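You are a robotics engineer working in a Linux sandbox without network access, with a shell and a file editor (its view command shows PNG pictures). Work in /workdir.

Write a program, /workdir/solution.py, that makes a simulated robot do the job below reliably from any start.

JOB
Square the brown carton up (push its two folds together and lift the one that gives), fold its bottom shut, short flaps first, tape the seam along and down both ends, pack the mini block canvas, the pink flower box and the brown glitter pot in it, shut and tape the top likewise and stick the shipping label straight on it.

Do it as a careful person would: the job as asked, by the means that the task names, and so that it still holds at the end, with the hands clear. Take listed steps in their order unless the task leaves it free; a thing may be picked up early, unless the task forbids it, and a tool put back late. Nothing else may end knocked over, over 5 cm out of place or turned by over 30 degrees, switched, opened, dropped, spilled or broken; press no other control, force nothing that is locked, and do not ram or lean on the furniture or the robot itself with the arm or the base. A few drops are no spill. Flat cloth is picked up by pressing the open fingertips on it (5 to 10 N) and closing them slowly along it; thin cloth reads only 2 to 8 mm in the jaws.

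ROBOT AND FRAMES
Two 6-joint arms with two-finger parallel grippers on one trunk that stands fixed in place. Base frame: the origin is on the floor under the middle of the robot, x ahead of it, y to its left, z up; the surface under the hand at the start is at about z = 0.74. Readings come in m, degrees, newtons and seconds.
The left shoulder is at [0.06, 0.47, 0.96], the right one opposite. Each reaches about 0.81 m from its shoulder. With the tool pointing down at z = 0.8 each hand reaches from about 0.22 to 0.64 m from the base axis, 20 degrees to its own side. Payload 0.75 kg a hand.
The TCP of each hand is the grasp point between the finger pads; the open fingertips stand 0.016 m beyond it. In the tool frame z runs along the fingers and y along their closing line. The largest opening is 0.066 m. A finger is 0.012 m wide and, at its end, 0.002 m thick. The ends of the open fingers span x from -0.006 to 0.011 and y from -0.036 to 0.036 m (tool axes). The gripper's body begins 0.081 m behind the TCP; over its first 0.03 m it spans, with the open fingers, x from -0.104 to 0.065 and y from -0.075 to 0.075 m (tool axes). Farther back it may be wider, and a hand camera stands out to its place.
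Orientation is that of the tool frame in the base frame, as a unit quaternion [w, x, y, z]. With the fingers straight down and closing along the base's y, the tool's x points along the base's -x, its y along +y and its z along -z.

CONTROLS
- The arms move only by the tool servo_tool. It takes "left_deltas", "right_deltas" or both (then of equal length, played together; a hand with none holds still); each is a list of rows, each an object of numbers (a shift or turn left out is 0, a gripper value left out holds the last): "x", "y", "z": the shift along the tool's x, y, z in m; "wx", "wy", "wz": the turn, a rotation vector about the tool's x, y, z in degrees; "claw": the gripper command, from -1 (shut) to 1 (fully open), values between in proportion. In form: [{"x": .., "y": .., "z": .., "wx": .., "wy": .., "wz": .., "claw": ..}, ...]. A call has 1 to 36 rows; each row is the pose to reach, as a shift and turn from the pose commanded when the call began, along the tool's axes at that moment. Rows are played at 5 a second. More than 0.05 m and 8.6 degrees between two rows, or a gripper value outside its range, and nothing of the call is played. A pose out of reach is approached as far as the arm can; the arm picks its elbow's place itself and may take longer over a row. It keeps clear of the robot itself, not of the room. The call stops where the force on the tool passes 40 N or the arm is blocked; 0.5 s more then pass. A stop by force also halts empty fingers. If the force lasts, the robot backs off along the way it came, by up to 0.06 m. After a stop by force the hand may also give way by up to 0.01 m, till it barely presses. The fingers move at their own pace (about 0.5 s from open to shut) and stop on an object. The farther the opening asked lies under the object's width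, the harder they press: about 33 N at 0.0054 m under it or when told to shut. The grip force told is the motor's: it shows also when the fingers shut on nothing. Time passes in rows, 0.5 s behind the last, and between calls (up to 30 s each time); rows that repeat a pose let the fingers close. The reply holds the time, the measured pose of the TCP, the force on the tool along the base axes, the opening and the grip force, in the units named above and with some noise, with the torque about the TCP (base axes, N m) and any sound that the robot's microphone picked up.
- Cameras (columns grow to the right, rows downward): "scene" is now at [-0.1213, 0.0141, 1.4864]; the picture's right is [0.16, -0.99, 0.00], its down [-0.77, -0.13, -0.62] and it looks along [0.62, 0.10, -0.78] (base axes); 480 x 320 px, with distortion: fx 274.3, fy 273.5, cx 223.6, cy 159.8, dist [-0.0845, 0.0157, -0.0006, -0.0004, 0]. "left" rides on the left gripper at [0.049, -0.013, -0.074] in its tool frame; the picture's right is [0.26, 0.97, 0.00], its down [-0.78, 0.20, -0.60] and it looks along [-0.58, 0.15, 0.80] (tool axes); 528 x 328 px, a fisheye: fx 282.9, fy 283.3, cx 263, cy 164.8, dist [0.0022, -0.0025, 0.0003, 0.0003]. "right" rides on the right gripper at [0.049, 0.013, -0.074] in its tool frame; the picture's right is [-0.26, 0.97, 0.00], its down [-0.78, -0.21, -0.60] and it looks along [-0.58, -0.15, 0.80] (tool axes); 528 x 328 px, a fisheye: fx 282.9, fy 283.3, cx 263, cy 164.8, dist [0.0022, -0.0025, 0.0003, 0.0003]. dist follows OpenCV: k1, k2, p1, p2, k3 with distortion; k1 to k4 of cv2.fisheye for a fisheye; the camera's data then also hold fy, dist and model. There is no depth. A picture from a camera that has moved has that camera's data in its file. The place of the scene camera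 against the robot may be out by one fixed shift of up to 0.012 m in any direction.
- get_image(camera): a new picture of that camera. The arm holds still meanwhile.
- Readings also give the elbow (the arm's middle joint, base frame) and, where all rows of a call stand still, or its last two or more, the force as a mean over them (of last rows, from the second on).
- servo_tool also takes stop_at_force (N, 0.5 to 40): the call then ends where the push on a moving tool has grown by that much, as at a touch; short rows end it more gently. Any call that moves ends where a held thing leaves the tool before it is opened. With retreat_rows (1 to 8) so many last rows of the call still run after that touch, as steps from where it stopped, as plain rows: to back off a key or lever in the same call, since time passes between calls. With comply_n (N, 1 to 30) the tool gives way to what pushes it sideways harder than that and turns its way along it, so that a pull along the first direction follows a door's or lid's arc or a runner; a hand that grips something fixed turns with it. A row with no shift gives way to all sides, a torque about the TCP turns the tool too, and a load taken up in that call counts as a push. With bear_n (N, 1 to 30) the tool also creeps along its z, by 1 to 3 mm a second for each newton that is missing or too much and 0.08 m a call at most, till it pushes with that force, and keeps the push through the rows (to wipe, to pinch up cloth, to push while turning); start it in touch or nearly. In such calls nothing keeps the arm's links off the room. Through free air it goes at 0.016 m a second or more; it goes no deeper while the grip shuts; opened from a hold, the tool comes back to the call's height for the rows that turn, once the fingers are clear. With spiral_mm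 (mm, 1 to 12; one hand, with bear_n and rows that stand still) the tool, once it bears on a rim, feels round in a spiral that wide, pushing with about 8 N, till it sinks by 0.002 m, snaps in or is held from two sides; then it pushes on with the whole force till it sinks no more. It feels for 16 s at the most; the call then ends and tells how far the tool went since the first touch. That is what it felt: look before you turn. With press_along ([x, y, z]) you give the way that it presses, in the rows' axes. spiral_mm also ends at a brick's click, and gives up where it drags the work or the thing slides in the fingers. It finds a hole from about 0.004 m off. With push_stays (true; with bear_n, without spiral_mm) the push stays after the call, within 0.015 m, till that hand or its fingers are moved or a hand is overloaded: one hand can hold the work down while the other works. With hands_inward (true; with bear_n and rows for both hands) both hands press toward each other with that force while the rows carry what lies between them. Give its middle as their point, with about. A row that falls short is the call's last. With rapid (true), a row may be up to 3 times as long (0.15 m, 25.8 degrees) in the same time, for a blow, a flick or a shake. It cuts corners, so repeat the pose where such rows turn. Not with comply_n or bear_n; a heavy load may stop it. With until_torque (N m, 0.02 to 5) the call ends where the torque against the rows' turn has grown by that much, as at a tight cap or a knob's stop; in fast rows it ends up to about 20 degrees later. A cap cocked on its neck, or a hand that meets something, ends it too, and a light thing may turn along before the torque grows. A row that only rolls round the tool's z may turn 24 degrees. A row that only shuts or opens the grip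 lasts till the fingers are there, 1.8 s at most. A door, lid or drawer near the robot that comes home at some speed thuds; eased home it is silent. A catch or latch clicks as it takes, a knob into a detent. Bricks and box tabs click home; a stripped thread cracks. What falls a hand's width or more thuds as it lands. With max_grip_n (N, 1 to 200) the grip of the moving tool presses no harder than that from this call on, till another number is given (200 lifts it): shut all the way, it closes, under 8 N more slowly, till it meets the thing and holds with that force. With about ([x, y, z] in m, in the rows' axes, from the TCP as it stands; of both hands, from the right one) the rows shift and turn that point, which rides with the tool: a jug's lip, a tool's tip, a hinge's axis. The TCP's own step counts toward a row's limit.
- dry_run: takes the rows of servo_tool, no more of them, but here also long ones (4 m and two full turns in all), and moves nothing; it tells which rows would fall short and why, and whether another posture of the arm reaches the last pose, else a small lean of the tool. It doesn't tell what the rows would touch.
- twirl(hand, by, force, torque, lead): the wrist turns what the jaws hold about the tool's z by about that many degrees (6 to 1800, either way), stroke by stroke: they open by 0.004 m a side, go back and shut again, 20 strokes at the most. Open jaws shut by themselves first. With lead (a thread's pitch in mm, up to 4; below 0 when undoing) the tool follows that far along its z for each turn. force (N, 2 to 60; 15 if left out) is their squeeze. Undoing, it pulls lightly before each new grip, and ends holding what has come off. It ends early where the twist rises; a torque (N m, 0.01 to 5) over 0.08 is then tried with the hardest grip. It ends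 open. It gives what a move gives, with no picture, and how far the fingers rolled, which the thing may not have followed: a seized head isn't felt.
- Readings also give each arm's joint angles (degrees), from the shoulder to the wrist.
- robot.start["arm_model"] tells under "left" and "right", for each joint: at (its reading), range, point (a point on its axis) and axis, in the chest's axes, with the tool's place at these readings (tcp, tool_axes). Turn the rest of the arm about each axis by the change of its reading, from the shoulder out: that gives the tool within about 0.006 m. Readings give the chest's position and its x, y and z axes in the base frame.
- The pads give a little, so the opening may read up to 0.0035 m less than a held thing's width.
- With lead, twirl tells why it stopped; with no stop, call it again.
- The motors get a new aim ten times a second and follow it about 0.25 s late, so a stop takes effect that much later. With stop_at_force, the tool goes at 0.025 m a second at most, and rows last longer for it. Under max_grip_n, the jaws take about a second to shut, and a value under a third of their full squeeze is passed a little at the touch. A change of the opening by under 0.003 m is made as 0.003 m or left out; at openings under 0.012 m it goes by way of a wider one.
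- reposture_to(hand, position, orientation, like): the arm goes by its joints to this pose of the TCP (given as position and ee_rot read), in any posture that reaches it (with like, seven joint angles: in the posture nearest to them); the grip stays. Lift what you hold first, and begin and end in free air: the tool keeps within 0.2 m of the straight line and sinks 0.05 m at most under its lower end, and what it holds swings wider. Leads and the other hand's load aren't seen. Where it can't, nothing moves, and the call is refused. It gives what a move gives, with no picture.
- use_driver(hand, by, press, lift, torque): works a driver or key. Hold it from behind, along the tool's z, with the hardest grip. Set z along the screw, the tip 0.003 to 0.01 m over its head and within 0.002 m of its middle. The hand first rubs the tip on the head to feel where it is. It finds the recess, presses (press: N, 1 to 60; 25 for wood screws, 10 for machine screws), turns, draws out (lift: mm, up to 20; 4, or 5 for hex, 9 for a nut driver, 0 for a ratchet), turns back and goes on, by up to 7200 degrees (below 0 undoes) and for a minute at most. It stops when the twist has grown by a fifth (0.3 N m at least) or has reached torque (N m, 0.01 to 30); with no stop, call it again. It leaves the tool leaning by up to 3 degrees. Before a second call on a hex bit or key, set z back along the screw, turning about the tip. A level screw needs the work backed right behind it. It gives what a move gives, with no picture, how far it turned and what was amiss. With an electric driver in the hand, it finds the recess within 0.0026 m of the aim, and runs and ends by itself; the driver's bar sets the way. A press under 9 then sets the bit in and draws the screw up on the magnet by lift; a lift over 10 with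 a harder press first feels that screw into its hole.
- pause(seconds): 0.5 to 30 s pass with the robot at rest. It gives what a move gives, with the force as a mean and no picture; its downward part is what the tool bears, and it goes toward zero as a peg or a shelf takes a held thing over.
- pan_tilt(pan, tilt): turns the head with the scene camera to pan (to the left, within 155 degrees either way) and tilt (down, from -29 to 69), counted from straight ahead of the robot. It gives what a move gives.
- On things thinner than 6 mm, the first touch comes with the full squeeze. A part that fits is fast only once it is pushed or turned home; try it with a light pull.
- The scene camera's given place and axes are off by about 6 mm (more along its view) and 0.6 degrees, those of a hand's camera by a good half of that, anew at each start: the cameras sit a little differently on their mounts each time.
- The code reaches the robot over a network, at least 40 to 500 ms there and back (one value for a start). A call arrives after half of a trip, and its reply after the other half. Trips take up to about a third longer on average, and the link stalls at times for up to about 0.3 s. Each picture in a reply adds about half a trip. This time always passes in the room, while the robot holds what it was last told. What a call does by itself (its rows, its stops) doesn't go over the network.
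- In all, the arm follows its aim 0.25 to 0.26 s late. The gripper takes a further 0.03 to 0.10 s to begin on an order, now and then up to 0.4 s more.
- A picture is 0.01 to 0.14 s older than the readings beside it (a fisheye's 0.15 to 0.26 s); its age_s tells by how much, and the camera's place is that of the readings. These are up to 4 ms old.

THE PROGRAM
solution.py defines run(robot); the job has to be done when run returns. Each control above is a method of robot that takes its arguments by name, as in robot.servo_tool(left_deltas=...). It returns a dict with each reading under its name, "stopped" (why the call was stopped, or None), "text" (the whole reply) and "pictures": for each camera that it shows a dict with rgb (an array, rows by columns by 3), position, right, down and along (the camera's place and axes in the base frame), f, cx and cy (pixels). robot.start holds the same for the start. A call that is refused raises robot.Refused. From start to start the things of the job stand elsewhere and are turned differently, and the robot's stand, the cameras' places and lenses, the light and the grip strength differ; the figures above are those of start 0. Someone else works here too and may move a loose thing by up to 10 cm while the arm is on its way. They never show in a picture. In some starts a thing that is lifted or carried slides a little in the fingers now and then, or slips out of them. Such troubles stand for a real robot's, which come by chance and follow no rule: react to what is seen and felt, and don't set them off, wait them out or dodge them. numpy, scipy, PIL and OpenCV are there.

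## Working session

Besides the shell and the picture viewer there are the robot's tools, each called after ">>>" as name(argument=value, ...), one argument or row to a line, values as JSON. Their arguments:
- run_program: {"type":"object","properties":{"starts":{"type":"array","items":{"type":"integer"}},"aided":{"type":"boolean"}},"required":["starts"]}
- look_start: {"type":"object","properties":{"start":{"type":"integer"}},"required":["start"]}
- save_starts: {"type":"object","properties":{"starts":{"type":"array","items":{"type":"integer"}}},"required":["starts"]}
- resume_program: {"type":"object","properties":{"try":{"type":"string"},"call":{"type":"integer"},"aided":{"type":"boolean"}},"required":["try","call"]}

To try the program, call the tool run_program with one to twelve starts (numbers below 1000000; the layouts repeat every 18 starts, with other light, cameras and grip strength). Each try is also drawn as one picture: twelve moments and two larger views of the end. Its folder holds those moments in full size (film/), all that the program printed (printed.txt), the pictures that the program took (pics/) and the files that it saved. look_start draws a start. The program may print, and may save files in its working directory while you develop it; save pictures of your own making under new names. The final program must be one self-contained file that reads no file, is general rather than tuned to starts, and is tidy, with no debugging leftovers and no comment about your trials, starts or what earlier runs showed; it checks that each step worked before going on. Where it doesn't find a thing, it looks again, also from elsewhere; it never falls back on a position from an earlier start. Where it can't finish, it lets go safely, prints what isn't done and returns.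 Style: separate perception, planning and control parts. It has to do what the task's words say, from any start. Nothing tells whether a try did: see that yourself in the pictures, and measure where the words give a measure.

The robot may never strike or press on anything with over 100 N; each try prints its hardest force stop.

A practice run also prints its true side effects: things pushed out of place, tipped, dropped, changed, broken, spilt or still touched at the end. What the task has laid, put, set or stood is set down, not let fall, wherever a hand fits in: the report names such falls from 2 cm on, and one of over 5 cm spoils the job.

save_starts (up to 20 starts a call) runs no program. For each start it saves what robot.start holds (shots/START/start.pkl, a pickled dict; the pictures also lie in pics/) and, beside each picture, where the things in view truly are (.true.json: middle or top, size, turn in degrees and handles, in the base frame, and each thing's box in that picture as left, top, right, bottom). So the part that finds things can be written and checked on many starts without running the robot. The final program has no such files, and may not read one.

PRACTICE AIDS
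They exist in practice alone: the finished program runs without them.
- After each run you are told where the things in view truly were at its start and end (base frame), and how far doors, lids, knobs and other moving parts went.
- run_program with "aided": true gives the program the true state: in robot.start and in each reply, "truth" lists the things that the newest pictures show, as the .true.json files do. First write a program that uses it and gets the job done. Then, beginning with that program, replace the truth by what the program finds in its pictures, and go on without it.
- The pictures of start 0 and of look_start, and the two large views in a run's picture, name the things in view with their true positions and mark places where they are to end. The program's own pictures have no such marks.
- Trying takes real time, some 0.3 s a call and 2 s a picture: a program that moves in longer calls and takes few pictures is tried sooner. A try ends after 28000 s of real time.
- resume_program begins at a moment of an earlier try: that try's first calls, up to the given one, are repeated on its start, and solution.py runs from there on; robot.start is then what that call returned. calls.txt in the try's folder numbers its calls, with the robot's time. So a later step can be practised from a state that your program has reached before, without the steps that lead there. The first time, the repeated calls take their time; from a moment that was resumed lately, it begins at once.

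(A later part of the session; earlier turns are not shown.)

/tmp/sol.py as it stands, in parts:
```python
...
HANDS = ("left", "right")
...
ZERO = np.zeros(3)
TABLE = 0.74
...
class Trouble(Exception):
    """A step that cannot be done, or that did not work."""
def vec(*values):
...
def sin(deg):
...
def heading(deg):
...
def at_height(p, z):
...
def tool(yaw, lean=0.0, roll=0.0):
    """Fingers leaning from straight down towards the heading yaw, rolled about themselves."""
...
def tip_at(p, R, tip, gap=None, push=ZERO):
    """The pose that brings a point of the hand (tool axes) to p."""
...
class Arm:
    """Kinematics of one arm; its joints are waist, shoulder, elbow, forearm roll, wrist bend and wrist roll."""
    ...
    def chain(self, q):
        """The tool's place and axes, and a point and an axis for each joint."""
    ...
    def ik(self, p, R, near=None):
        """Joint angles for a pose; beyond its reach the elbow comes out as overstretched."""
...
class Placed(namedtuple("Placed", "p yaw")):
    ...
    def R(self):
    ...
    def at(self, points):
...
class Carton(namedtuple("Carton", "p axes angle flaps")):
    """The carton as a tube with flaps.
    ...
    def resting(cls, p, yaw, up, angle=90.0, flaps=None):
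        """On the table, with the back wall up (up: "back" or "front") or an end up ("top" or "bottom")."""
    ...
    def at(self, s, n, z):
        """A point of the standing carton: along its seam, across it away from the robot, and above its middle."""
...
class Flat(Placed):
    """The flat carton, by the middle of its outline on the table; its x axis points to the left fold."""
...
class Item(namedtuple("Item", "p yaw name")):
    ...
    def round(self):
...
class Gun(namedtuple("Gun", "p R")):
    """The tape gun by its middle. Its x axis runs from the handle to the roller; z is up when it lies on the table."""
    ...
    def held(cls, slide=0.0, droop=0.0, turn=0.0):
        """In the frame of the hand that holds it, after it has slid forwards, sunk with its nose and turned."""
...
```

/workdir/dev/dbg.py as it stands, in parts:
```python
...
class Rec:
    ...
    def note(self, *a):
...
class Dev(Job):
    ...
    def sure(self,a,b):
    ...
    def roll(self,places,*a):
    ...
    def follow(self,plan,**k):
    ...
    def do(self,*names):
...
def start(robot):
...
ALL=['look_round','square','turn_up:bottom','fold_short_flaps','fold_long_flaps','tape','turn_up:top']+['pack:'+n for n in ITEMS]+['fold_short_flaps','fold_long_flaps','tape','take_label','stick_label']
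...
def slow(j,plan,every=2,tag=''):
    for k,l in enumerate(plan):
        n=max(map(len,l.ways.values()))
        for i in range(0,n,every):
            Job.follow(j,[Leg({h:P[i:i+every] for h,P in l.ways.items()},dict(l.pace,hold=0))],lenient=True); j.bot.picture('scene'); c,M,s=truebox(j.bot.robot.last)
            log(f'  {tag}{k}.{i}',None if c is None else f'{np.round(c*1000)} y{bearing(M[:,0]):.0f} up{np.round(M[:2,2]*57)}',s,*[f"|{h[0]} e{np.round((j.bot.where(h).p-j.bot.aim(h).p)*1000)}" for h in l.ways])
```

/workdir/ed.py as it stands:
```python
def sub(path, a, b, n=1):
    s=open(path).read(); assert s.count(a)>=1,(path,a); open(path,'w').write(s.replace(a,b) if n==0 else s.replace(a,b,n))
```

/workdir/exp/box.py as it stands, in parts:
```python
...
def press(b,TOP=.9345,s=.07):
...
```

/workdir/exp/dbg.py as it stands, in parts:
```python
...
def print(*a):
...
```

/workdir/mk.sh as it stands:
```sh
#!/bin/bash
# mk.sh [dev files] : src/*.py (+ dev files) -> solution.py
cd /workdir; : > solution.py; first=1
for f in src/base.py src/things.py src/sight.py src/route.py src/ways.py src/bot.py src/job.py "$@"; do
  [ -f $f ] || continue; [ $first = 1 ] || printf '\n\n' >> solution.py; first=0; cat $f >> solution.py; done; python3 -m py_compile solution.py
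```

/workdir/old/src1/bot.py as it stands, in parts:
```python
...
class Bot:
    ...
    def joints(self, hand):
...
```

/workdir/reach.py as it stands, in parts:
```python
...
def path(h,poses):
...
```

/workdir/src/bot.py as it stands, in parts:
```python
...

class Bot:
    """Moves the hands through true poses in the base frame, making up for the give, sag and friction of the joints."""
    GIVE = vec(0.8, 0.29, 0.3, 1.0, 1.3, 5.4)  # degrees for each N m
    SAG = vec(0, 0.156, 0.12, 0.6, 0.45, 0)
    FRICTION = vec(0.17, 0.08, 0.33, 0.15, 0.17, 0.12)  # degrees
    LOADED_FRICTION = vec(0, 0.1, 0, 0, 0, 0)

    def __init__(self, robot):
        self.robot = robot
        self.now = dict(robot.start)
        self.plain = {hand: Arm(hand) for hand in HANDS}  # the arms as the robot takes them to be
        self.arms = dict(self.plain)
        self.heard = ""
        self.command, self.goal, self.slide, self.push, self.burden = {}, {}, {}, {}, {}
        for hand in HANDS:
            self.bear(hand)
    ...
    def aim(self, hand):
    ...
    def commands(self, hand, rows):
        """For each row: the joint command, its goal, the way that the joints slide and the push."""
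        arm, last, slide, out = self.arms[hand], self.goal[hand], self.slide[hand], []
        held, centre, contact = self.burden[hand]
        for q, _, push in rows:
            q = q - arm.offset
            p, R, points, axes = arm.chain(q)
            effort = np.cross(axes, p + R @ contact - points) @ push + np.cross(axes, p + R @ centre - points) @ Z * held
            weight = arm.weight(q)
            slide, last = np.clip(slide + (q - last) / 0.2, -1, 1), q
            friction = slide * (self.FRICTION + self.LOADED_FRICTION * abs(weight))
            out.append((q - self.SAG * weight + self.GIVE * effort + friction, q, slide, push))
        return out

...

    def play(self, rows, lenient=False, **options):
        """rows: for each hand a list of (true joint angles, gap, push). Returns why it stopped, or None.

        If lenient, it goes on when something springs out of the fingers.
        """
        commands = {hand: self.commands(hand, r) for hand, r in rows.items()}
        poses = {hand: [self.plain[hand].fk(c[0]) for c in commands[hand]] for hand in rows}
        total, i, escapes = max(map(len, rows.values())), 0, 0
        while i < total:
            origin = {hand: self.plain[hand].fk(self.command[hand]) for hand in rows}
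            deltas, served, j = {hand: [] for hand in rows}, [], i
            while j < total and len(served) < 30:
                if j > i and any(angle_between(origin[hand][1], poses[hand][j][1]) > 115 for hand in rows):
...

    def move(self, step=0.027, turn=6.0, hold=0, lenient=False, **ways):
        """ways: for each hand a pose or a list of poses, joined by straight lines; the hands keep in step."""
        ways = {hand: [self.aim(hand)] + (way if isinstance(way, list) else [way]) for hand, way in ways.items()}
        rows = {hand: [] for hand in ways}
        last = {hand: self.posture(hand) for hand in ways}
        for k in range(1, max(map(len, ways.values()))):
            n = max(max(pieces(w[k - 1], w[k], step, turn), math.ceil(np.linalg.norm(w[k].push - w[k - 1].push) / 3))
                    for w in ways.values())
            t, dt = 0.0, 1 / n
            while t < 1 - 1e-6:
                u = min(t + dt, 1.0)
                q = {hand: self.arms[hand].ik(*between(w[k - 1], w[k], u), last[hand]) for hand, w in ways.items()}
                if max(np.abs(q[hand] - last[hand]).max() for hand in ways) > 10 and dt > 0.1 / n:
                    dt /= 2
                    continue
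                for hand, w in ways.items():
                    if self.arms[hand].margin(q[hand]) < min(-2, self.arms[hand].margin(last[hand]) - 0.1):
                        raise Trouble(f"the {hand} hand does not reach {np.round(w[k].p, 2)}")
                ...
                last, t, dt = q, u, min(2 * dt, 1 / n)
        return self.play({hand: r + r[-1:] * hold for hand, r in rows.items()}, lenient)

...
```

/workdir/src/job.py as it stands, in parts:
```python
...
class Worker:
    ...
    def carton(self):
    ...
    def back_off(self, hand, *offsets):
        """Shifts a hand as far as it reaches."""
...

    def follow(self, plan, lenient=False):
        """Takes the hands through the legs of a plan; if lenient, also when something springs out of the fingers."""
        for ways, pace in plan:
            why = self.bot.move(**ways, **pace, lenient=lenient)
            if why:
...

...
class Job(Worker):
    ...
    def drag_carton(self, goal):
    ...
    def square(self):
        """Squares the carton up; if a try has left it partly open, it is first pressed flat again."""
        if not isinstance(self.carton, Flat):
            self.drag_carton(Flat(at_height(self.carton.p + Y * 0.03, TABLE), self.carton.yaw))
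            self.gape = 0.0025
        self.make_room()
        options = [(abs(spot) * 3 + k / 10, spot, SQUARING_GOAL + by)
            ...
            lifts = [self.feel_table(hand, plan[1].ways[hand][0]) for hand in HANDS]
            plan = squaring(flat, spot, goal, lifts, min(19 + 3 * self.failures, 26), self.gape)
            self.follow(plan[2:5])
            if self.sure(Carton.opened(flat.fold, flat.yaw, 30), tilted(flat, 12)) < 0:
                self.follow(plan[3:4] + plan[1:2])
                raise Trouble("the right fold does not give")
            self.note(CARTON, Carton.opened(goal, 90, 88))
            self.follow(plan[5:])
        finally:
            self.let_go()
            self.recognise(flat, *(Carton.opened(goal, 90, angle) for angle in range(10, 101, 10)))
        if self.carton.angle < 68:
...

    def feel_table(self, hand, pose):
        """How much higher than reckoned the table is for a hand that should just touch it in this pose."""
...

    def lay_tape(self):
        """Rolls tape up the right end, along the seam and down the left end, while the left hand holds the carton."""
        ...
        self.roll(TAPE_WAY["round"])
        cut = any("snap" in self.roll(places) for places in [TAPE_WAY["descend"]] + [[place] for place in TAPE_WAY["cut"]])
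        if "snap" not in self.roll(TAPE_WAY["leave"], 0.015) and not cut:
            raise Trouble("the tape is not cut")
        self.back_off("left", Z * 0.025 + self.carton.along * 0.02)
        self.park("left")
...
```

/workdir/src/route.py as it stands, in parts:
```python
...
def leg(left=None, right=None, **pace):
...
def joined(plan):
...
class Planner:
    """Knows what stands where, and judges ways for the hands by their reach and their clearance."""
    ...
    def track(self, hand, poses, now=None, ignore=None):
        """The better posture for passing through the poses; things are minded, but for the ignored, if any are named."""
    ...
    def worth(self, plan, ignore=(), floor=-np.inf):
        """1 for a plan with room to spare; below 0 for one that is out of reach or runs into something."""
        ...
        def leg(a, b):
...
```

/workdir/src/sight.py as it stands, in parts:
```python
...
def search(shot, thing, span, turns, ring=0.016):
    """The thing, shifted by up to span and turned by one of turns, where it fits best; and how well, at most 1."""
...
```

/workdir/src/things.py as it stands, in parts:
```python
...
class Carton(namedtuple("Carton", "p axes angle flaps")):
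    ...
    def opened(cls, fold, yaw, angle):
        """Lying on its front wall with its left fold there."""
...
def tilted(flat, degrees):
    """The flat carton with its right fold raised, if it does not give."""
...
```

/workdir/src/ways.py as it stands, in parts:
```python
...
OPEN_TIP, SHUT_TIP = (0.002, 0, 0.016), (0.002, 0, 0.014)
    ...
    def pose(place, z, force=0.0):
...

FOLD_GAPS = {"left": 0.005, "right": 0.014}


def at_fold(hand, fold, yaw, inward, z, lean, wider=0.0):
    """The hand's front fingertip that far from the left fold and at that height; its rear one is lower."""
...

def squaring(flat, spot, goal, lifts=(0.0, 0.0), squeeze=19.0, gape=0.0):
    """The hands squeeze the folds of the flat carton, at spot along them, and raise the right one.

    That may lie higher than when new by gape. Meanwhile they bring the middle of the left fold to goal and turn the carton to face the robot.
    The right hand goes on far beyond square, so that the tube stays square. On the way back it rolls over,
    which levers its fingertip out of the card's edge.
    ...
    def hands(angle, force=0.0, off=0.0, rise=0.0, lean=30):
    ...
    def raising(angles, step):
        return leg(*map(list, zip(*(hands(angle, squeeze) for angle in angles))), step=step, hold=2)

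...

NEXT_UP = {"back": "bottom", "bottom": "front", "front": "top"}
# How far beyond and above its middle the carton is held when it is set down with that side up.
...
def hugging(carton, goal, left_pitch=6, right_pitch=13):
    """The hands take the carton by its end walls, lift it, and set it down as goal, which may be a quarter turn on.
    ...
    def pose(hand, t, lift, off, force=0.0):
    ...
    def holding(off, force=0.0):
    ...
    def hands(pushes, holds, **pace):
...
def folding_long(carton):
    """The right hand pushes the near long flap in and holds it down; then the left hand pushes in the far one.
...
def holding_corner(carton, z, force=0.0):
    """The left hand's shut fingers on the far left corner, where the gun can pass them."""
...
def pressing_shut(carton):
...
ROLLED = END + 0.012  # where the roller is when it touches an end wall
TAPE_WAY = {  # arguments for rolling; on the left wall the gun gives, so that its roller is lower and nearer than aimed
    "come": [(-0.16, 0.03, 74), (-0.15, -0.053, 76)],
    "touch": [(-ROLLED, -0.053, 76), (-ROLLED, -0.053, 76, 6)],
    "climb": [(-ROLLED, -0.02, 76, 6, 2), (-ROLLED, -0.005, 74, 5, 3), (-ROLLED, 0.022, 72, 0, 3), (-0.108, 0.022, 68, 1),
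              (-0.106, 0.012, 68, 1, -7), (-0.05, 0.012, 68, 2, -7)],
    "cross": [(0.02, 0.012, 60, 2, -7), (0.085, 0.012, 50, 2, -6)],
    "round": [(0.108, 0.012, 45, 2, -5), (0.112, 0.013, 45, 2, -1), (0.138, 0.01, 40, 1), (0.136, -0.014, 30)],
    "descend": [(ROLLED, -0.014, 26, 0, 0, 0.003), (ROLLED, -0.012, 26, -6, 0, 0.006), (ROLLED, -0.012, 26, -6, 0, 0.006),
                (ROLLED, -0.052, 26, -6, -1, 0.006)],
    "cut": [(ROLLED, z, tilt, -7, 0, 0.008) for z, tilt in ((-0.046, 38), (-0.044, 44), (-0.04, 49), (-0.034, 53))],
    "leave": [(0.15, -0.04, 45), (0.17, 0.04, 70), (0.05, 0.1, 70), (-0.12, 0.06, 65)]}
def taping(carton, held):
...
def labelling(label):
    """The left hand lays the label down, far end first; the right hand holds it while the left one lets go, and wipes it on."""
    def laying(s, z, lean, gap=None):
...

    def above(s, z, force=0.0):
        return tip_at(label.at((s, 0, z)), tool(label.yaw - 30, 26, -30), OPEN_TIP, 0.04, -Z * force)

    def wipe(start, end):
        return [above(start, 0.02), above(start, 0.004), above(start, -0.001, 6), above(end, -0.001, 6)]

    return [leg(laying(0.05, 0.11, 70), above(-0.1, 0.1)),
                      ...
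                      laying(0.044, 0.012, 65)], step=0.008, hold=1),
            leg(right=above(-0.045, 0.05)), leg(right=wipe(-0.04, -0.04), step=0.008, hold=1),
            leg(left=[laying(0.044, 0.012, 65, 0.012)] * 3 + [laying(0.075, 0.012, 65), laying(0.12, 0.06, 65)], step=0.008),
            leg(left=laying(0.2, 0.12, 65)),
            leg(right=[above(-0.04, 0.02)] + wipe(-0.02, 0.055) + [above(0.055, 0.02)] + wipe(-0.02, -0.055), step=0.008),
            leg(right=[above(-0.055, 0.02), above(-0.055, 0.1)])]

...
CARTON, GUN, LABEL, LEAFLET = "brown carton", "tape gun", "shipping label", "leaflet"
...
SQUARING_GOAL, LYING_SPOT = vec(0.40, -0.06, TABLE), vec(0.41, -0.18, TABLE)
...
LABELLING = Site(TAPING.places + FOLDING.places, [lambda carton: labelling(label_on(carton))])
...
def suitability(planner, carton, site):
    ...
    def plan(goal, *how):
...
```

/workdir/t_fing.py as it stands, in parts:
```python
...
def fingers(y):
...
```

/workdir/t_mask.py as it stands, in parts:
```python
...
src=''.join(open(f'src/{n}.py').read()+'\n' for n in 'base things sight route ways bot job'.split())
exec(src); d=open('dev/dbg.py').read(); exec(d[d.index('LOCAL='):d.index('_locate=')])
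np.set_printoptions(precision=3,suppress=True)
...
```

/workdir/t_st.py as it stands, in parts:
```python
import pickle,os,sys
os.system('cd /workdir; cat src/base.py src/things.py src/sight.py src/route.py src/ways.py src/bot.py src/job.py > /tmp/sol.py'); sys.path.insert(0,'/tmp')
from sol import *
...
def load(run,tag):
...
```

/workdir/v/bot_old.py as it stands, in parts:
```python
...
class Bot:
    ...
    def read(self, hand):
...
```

View /workdir/v/a.png

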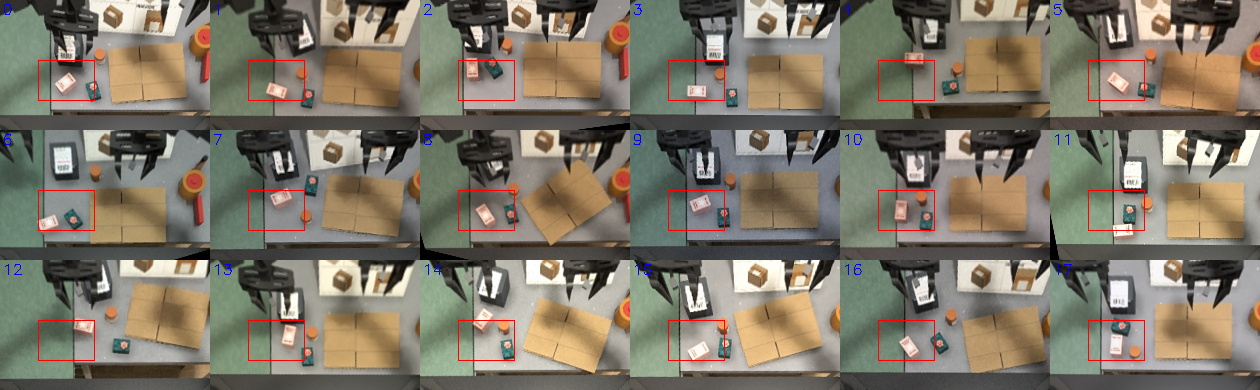

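```bash
cd /workdir && python3 - <<'E'
from ed import sub
B='src/bot.py'; J='src/job.py'; W='src/ways.py'
sub(B,'''class Bot:''','''# Stops that a move may go on after: words in their reason, and how often.
SPRINGING, STRAINING = ("left the tool", 12), ("passed its limit|blocked", 2)


class Bot:''')
sub(B,'''            effort = np.cross(axes, p + R @ contact - points) @ push + np.cross(axes, p + R @ centre - points) @ Z * held
''','''            effort = np.cross(axes, p + R @ contact - points) @ push
            lead = np.linalg.norm(np.radians(self.GIVE * effort) @ np.cross(axes, p - points))
            effort = effort * self.LEAD / max(lead, self.LEAD) + np.cross(axes, p + R @ centre - points) @ Z * held
''')
sub(B,'''    LOADED_FRICTION = vec(0, 0.1, 0, 0, 0, 0)
''','''    LOADED_FRICTION = vec(0, 0.1, 0, 0, 0, 0)
    LEAD = 0.5  # how far a command may lie beyond the hand before the arm counts as blocked
''')
sub(B,'''    def play(self, rows, lenient=False, **options):
        """rows: for each hand a list of (true joint angles, gap, push). Returns why it stopped, or None.

        If lenient, it goes on when something springs out of the fingers.
        """''','''    def play(self, rows, despite=("", 0), **options):
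        """rows: for each hand a list of (true joint angles, gap, push). Returns why it stopped, or None."""''')
sub(B,'''                escape = re.search(r"row (\\d+).*left the tool", why)
                if not (lenient and escape and escapes < 12):''','''                escape = re.search(rf"row (\\d+).*({despite[0]})", why)
                if not escape or escapes == despite[1]:''')
sub(B,'hold=0, lenient=False, **ways','hold=0, despite=("", 0), **ways')
sub(B,'for hand, r in rows.items()}, lenient)','for hand, r in rows.items()}, despite)')
sub(J,'''    def follow(self, plan, lenient=False):
        """Takes the hands through the legs of a plan; if lenient, also when something springs out of the fingers."""''','''    def follow(self, plan, **options):
        """Takes the hands through the legs of a plan."""''')
sub(J,'**pace, lenient=lenient)','**pace, **options)')
sub(J,'lenient=True','despite=SPRINGING',0)
sub('dev/dbg.py','lenient=True','despite=SPRINGING',0)
E
cat > t_lead.py <<'E'
from t_mask import *
pl=Planner({h:Arm(h) for h in HANDS})
def lead(plan,contact=ZERO):
    out={}
    for h,P in joined(plan).items():
        q=pl.track(h,P).joints[0]; m=0
        for a in P:
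            q=pl.arms[h].ik(a.p,a.R,q); p,R,pts,ax=pl.arms[h].chain(q); e=np.cross(ax,p+R@contact-pts)@a.push
            m=max(m,np.linalg.norm(np.radians(Bot.GIVE*e)@np.cross(ax,p-pts)))
        out[h]=round(m*1000)
    return out
for p,y,s in (((.434,-.241),86,.035),((.416,-.236),98,0),((.43,-.2),94,0),((.44,-.15),89,.035)):
    print('sq',lead(squaring(Flat(vec(*p,TABLE),y),s,SQUARING_GOAL)),lead(squaring(Flat(vec(*p,TABLE),y),s,SQUARING_GOAL,squeeze=22)))
for up in('bottom','top'):
    c=Carton.resting(vec(.385,-.19,0),113,up)
    print(up,lead(taping(c,Gun.held()),Gun.held().at(Gun.ROLLER)),lead(pressing_shut(c)),lead(folding_long(c)),lead(hugging(c,c)),lead([leg(left=holding_corner(c,0,16))]))
E
python3 t_lead.py; grep -h "call 170 STOP" runs/105_start4/log.txt; python3 - <<'E'
import pickle
f=open('/workdir/runs/105_start4/rec.pkl','rb'); n=-1
while True:
    try: name,k,o=pickle.load(f)
    except Exception: break
    if name=='note': continue
    n+=1
    if n in (117,170): print(n,o['stopped'])
E
```

```text
sq {'left': 69, 'right': 40} {'left': 80, 'right': 46}
sq {'left': 50, 'right': 52} {'left': 58, 'right': 60}
sq {'left': 56, 'right': 51} {'left': 65, 'right': 59}
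sq {'left': 56, 'right': 42} {'left': 65, 'right': 48}
bottom {'right': 28} {'left': 45} {'left': 32, 'right': 11} {'left': 6, 'right': 17} {'left': 54}
top {'right': 28} {'left': 45} {'left': 32, 'right': 11} {'left': 6, 'right': 17} {'left': 54}
   !! call 170 STOP stopped in row 12 (right hand): the arm was blocked (hand on something outside); the commanded pose is now the
117 stopped in row 8 (left hand): the force on the tool passed its limit at 40 N (the readings are from after the stop); the commanded pose is now the measured one
170 stopped in row 12 (right hand): the arm was blocked (hand on something outside); the commanded pose is now the measured one
```

```bash
cd /workdir && python3 - <<'E'
from ed import sub
B='src/bot.py'; J='src/job.py'; W='src/ways.py'
sub(B,'''            lead = np.linalg.norm(np.radians(self.GIVE * effort) @ np.cross(axes, p - points))
            effort = effort * self.LEAD / max(lead, self.LEAD) + np.cross(axes, p + R @ centre - points) @ Z * held
''','''            effort *= self.LEAD / max(self.LEAD, np.abs(self.GIVE * effort).max())
            effort += np.cross(axes, p + R @ centre - points) @ Z * held
''')
sub(B,'LEAD = 0.5  # how far a command may lie beyond the hand before the arm counts as blocked','LEAD = 5.8  # degrees that a command may lie beyond its joint, well short of where the arm counts as blocked')
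sub(W,'''def squaring(flat, spot, goal, lifts=(0.0, 0.0), squeeze=19.0, gape=0.0):
    """The hands squeeze the folds of the flat carton, at spot along them, and raise the right one.

    That may lie higher than when new by gape. Meanwhile they bring the middle of the left fold to goal and turn the carton to face the robot.
''','''def squaring(flat, spot, goal, lifts=(0.0, 0.0), gape=0.0):
    """The hands squeeze the folds of the flat carton, at spot along them, and raise the right one, which may gape.

    Meanwhile they bring the middle of the left fold to goal and turn the carton to face the robot.
''')
sub(W,'hands(angle, squeeze)','hands(angle, SQUEEZE)',0)
sub(W,'''FOLD_GAPS = {"left": 0.005, "right": 0.014}
''','''FOLD_GAPS, SQUEEZE = {"left": 0.005, "right": 0.014}, 19.0
''')
sub(W,'''NEXT_UP = ''','''def unhooking(pose, yaw):
    """From where squaring has ended early, the right hand lowers the fold, levers its fingertip out and lifts off."""
    tip, R = pose.p + pose.R @ SHUT_TIP, at_fold("right", ZERO, yaw, 0, 0, -25).R
    if tip[2] < TABLE + 0.11:
        tip = at_height(tip, TABLE + 0.035)
    return [leg(right=[tip_at(tip + Z * z - heading(yaw) * off, R, SHUT_TIP) for off, z in ((0, 0), (0.006, 0.012), (0.015, 0.06))],
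                step=0.01)]


NEXT_UP = ''')
sub(J,'''        if not isinstance(self.carton, Flat):
            self.drag_carton(Flat(at_height(self.carton.p + Y * 0.03, TABLE), self.carton.yaw))
            self.gape = 0.0025
''','''        if self.gape:
            self.drag_carton(Flat(at_height(self.carton.p + Y * 0.03 * sin(self.carton.angle), TABLE), self.carton.yaw))
''')
sub(J,'''            plan = squaring(flat, spot, goal, lifts, min(19 + 3 * self.failures, 26), self.gape)
            self.follow(plan[2:5])
            if self.sure(Carton.opened(flat.fold, flat.yaw, 30), tilted(flat, 12)) < 0:
                self.follow(plan[3:4] + plan[1:2])
                raise Trouble("the right fold does not give")
            self.note(CARTON, Carton.opened(goal, 90, 88))
            self.follow(plan[5:])
''','''            self.open_up(flat, squaring(flat, spot, goal, lifts, self.gape)[2:])
            self.note(CARTON, Carton.opened(goal, 90, 88))
''')
sub(J,'''    def feel_table(''','''    def open_up(self, flat, plan):
        self.gape = 0.0025
        try:
            self.follow(plan[:3], despite=STRAINING)
            if self.sure(Carton.opened(flat.fold, flat.yaw, 30), tilted(flat, 12)) < 0:
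                raise Trouble("the right fold does not give")
            self.follow(plan[3:], despite=STRAINING)
        except Trouble:
            self.back_off("left", Z * 0.005, heading(flat.yaw) * 0.04 + Z * 0.05)
            self.follow(unhooking(self.bot.aim("right"), flat.yaw))
            raise

    def feel_table(''')
sub(J,'for angle in range(10, 101, 10)))','for angle in range(15, 101, 8)))')
# tape
sub(W,'''    "descend": [(ROLLED, -0.014, 26, 0, 0, 0.003), (ROLLED, -0.012, 26, -6, 0, 0.006), (ROLLED, -0.012, 26, -6, 0, 0.006),
                (ROLLED, -0.052, 26, -6, -1, 0.006)],
''','''    "descend": [(ROLLED, -0.014, 26, 0, 0, 0.003)] + [(ROLLED, z, 26, -6, 0, 0.006) for z in (-0.012, -0.03, -0.043, -0.052)],
''')
sub(W,'''(0.138, 0.01, 40, 1), (0.136, -0.014, 30)],''','''(0.138, 0.01, 40, 1), (0.136, -0.014, 30)],''')
sub(J,'''        cut = any("snap" in self.roll(places) for places in [TAPE_WAY["descend"]] + [[place] for place in TAPE_WAY["cut"]])
''','''        if not self.roll_down(1.0):
            self.roll([(ROLLED + 0.006, -0.04, 26), TAPE_WAY["round"][-1]])
            self.roll_down(1.35)
        cut = any("snap" in self.roll([place]) for place in TAPE_WAY["cut"])
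''')
sub(J,'''        if "snap" not in self.roll(TAPE_WAY["leave"], 0.015) and not cut:
            raise Trouble("the tape is not cut")
''','''        if "snap" not in self.roll(TAPE_WAY["leave"], 0.015) and not cut:
            raise Trouble("the tape is not cut")
''')
sub(J,'''    def lay_tape(self):''','''    def roll_down(self, firmness):
        """Rolls down the left end, step by step, until enough tape is heard to come off the roll; tells whether it is."""
        rips = 0
        for s, z, tilt, along, *rest in TAPE_WAY["descend"]:
            rips += self.roll([(s, z, tilt, along * firmness, *rest)]).count("rip")
            if rips >= 3:
                return True
        return False

    def lay_tape(self):''')
# label
sub(W,'''    def wipe(start, end):
        return [above(start, 0.02), above(start, 0.004), above(start, -0.001, 6), above(end, -0.001, 6)]
''','''    def press(s):
        return [above(s, 0.012), above(s, 0.004)] + [above(s, -0.001, 6)] * 3
''')
sub(W,'leg(right=wipe(-0.04, -0.04), step=0.008, hold=1)','leg(right=press(-0.04), step=0.008)')
sub(W,'''            leg(right=[above(-0.04, 0.02)] + wipe(-0.02, 0.055) + [above(0.055, 0.02)] + wipe(-0.02, -0.055), step=0.008),
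            leg(right=[above(-0.055, 0.02), above(-0.055, 0.1)])]''','''            leg(right=above(-0.04, 0.012), step=0.008),
            *(leg(right=press(s) + [above(s, 0.012)], step=0.008) for s in (-0.022, -0.004, 0.014, 0.032, 0.05, -0.055)),
            leg(right=above(-0.055, 0.1))]''')
sub(W,'while the left one lets go, and wipes it on.','while the left one lets go, and presses it on.')
E
grep -n "class Label" -A6 src/things.py | grep HALF; python3 calls.py 105_start0 572 583 | sed 's/ q\[[^]]*\]//g' | cut -c1-120
cat > dev/x.py <<'E'
TRIES=3
def run(robot):
    j=start(robot); j.do(*ALL)
E
./mk.sh dev/dbg.py dev/x.py
```

```text
242-    HALF, FED = vec(0.057, 0.038, 0), TABLE + 0.075
572 1125.3 l [354 -137 982] F[-5 11 1] g0 r [395 -309 975] F[-4 -1 -1] g40 
573 1128.9 l [358 -145 883] F[-7 13 4] g0 r [395 -309 975] F[-4 -1 -1] g40 
574 1130.2 l [358 -145 883] F[-7 14 3] g0 r [374 -258 927] F[2 -1 5] g40 
575 1133.0 l [358 -145 883] F[-6 11 2] g0 r [372 -256 879] F[-2 -3 22] g40 
576 1137.1 l [328 -75 931] F[5 -11 -6] g12 r [372 -256 879] F[-1 -2 21] g40 
577 1138.5 l [296 0 992] F[4 -10 -4] g12 r [372 -256 879] F[-1 -4 22] g40 
578 1145.1 l [296 0 991] F[5 -11 -5] g12 r [357 -216 895] F[9 6 -5] g40 
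579 1148.1 l [296 0 991] F[4 -10 -4] g12 r [374 -264 878] F[-1 2 13] g40 
580 1149.7 l [296 0 991] F[5 -10 -5] g12 r [379 -269 972] F[1 1 -7] g40 
581 1153.4 l [323 252 1000] F[5 -6 -1] g12 r [379 -269 972] F[1 2 -7] g40 
582 1155.0 l [295 295 1000] F[6 -5 0] g12 r [379 -269 972] F[1 1 -8] g40 
583 1159.0 l [295 295 1000] F[6 -5 0] g12 r [319 -504 1020] F[8 -1 1] g40 
```

```bash
cd /workdir && python3 - <<'E'
s=open('src/ways.py').read()
a=s.index('    def above(s, z, force=0.0):'); b=s.index('# =====',a)
s=s[:a]+'''    def holding(s, z, force=0.0):
        return tip_at(label.at((s, 0, z + 0.004)), tool(label.yaw - 30, 26, -30), OPEN_TIP, 0.04, -Z * force)

    def dabbing(s, z, force=0.0):
        return tip_at(label.at((s, 0, z)), tool(label.yaw, 5), OPEN_TIP, 0.04, -Z * force)

    return [leg(laying(0.05, 0.11, 70), holding(-0.1, 0.1)),
            leg(left=[laying(0.033, 0.07, 70), laying(0.033, 0.055, 70), laying(0.038, 0.04, 70), laying(0.042, 0.025, 68),
                      laying(0.044, 0.012, 65)], step=0.008, hold=1),
            leg(right=holding(-0.045, 0.05)), leg(right=[holding(-0.04, 0.004), holding(-0.04, -0.001, 9)], step=0.008, hold=2),
            leg(left=[laying(0.044, 0.012, 65, 0.012)] * 3 + [laying(0.075, 0.012, 65), laying(0.12, 0.06, 65)], step=0.008),
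            leg(laying(0.2, 0.12, 65), holding(-0.04, 0.03)),
            *(leg(right=[dabbing(s, 0.014), dabbing(s, 0.004), *[dabbing(s, -0.001, 6)] * 3, dabbing(s, 0.014)], step=0.008)
              for s in np.linspace(-0.048, 0.048, 6)),
            leg(right=dabbing(0.048, 0.1))]


'''+s[b:]
open('src/ways.py','w').write(s)
E
./mk.sh dev/dbg.py dev/x.py; python3 - <<'E'
import os; os.chdir('/workdir'); import sys; sys.path.insert(0,'.')
from t_mask import *
pl=Planner({h:Arm(h) for h in HANDS})
print([round(suitability(pl,Carton.resting(vec(x,y,0),yaw,'top'),LABELLING),1) for x,y,yaw in LABELLING.places[:10]])
f=Flat(vec(.42,-.22,TABLE),90); P=joined(squaring(f,0,SQUARING_GOAL))['right']
print([round(pl.worth(unhooking(p,90),('table',)),1) for p in P[2::6]])
E
```

```text
[np.float64(-10.5), np.float64(0.9), np.float64(0.0), np.float64(-5.2), 1.0, np.float64(0.7), np.float64(-9.2), np.float64(0.1), np.float64(0.5), 1.0]
[1.0, 1.0, 1.0, 1.0, 1.0, 1.0, 1.0, 1.0]
```

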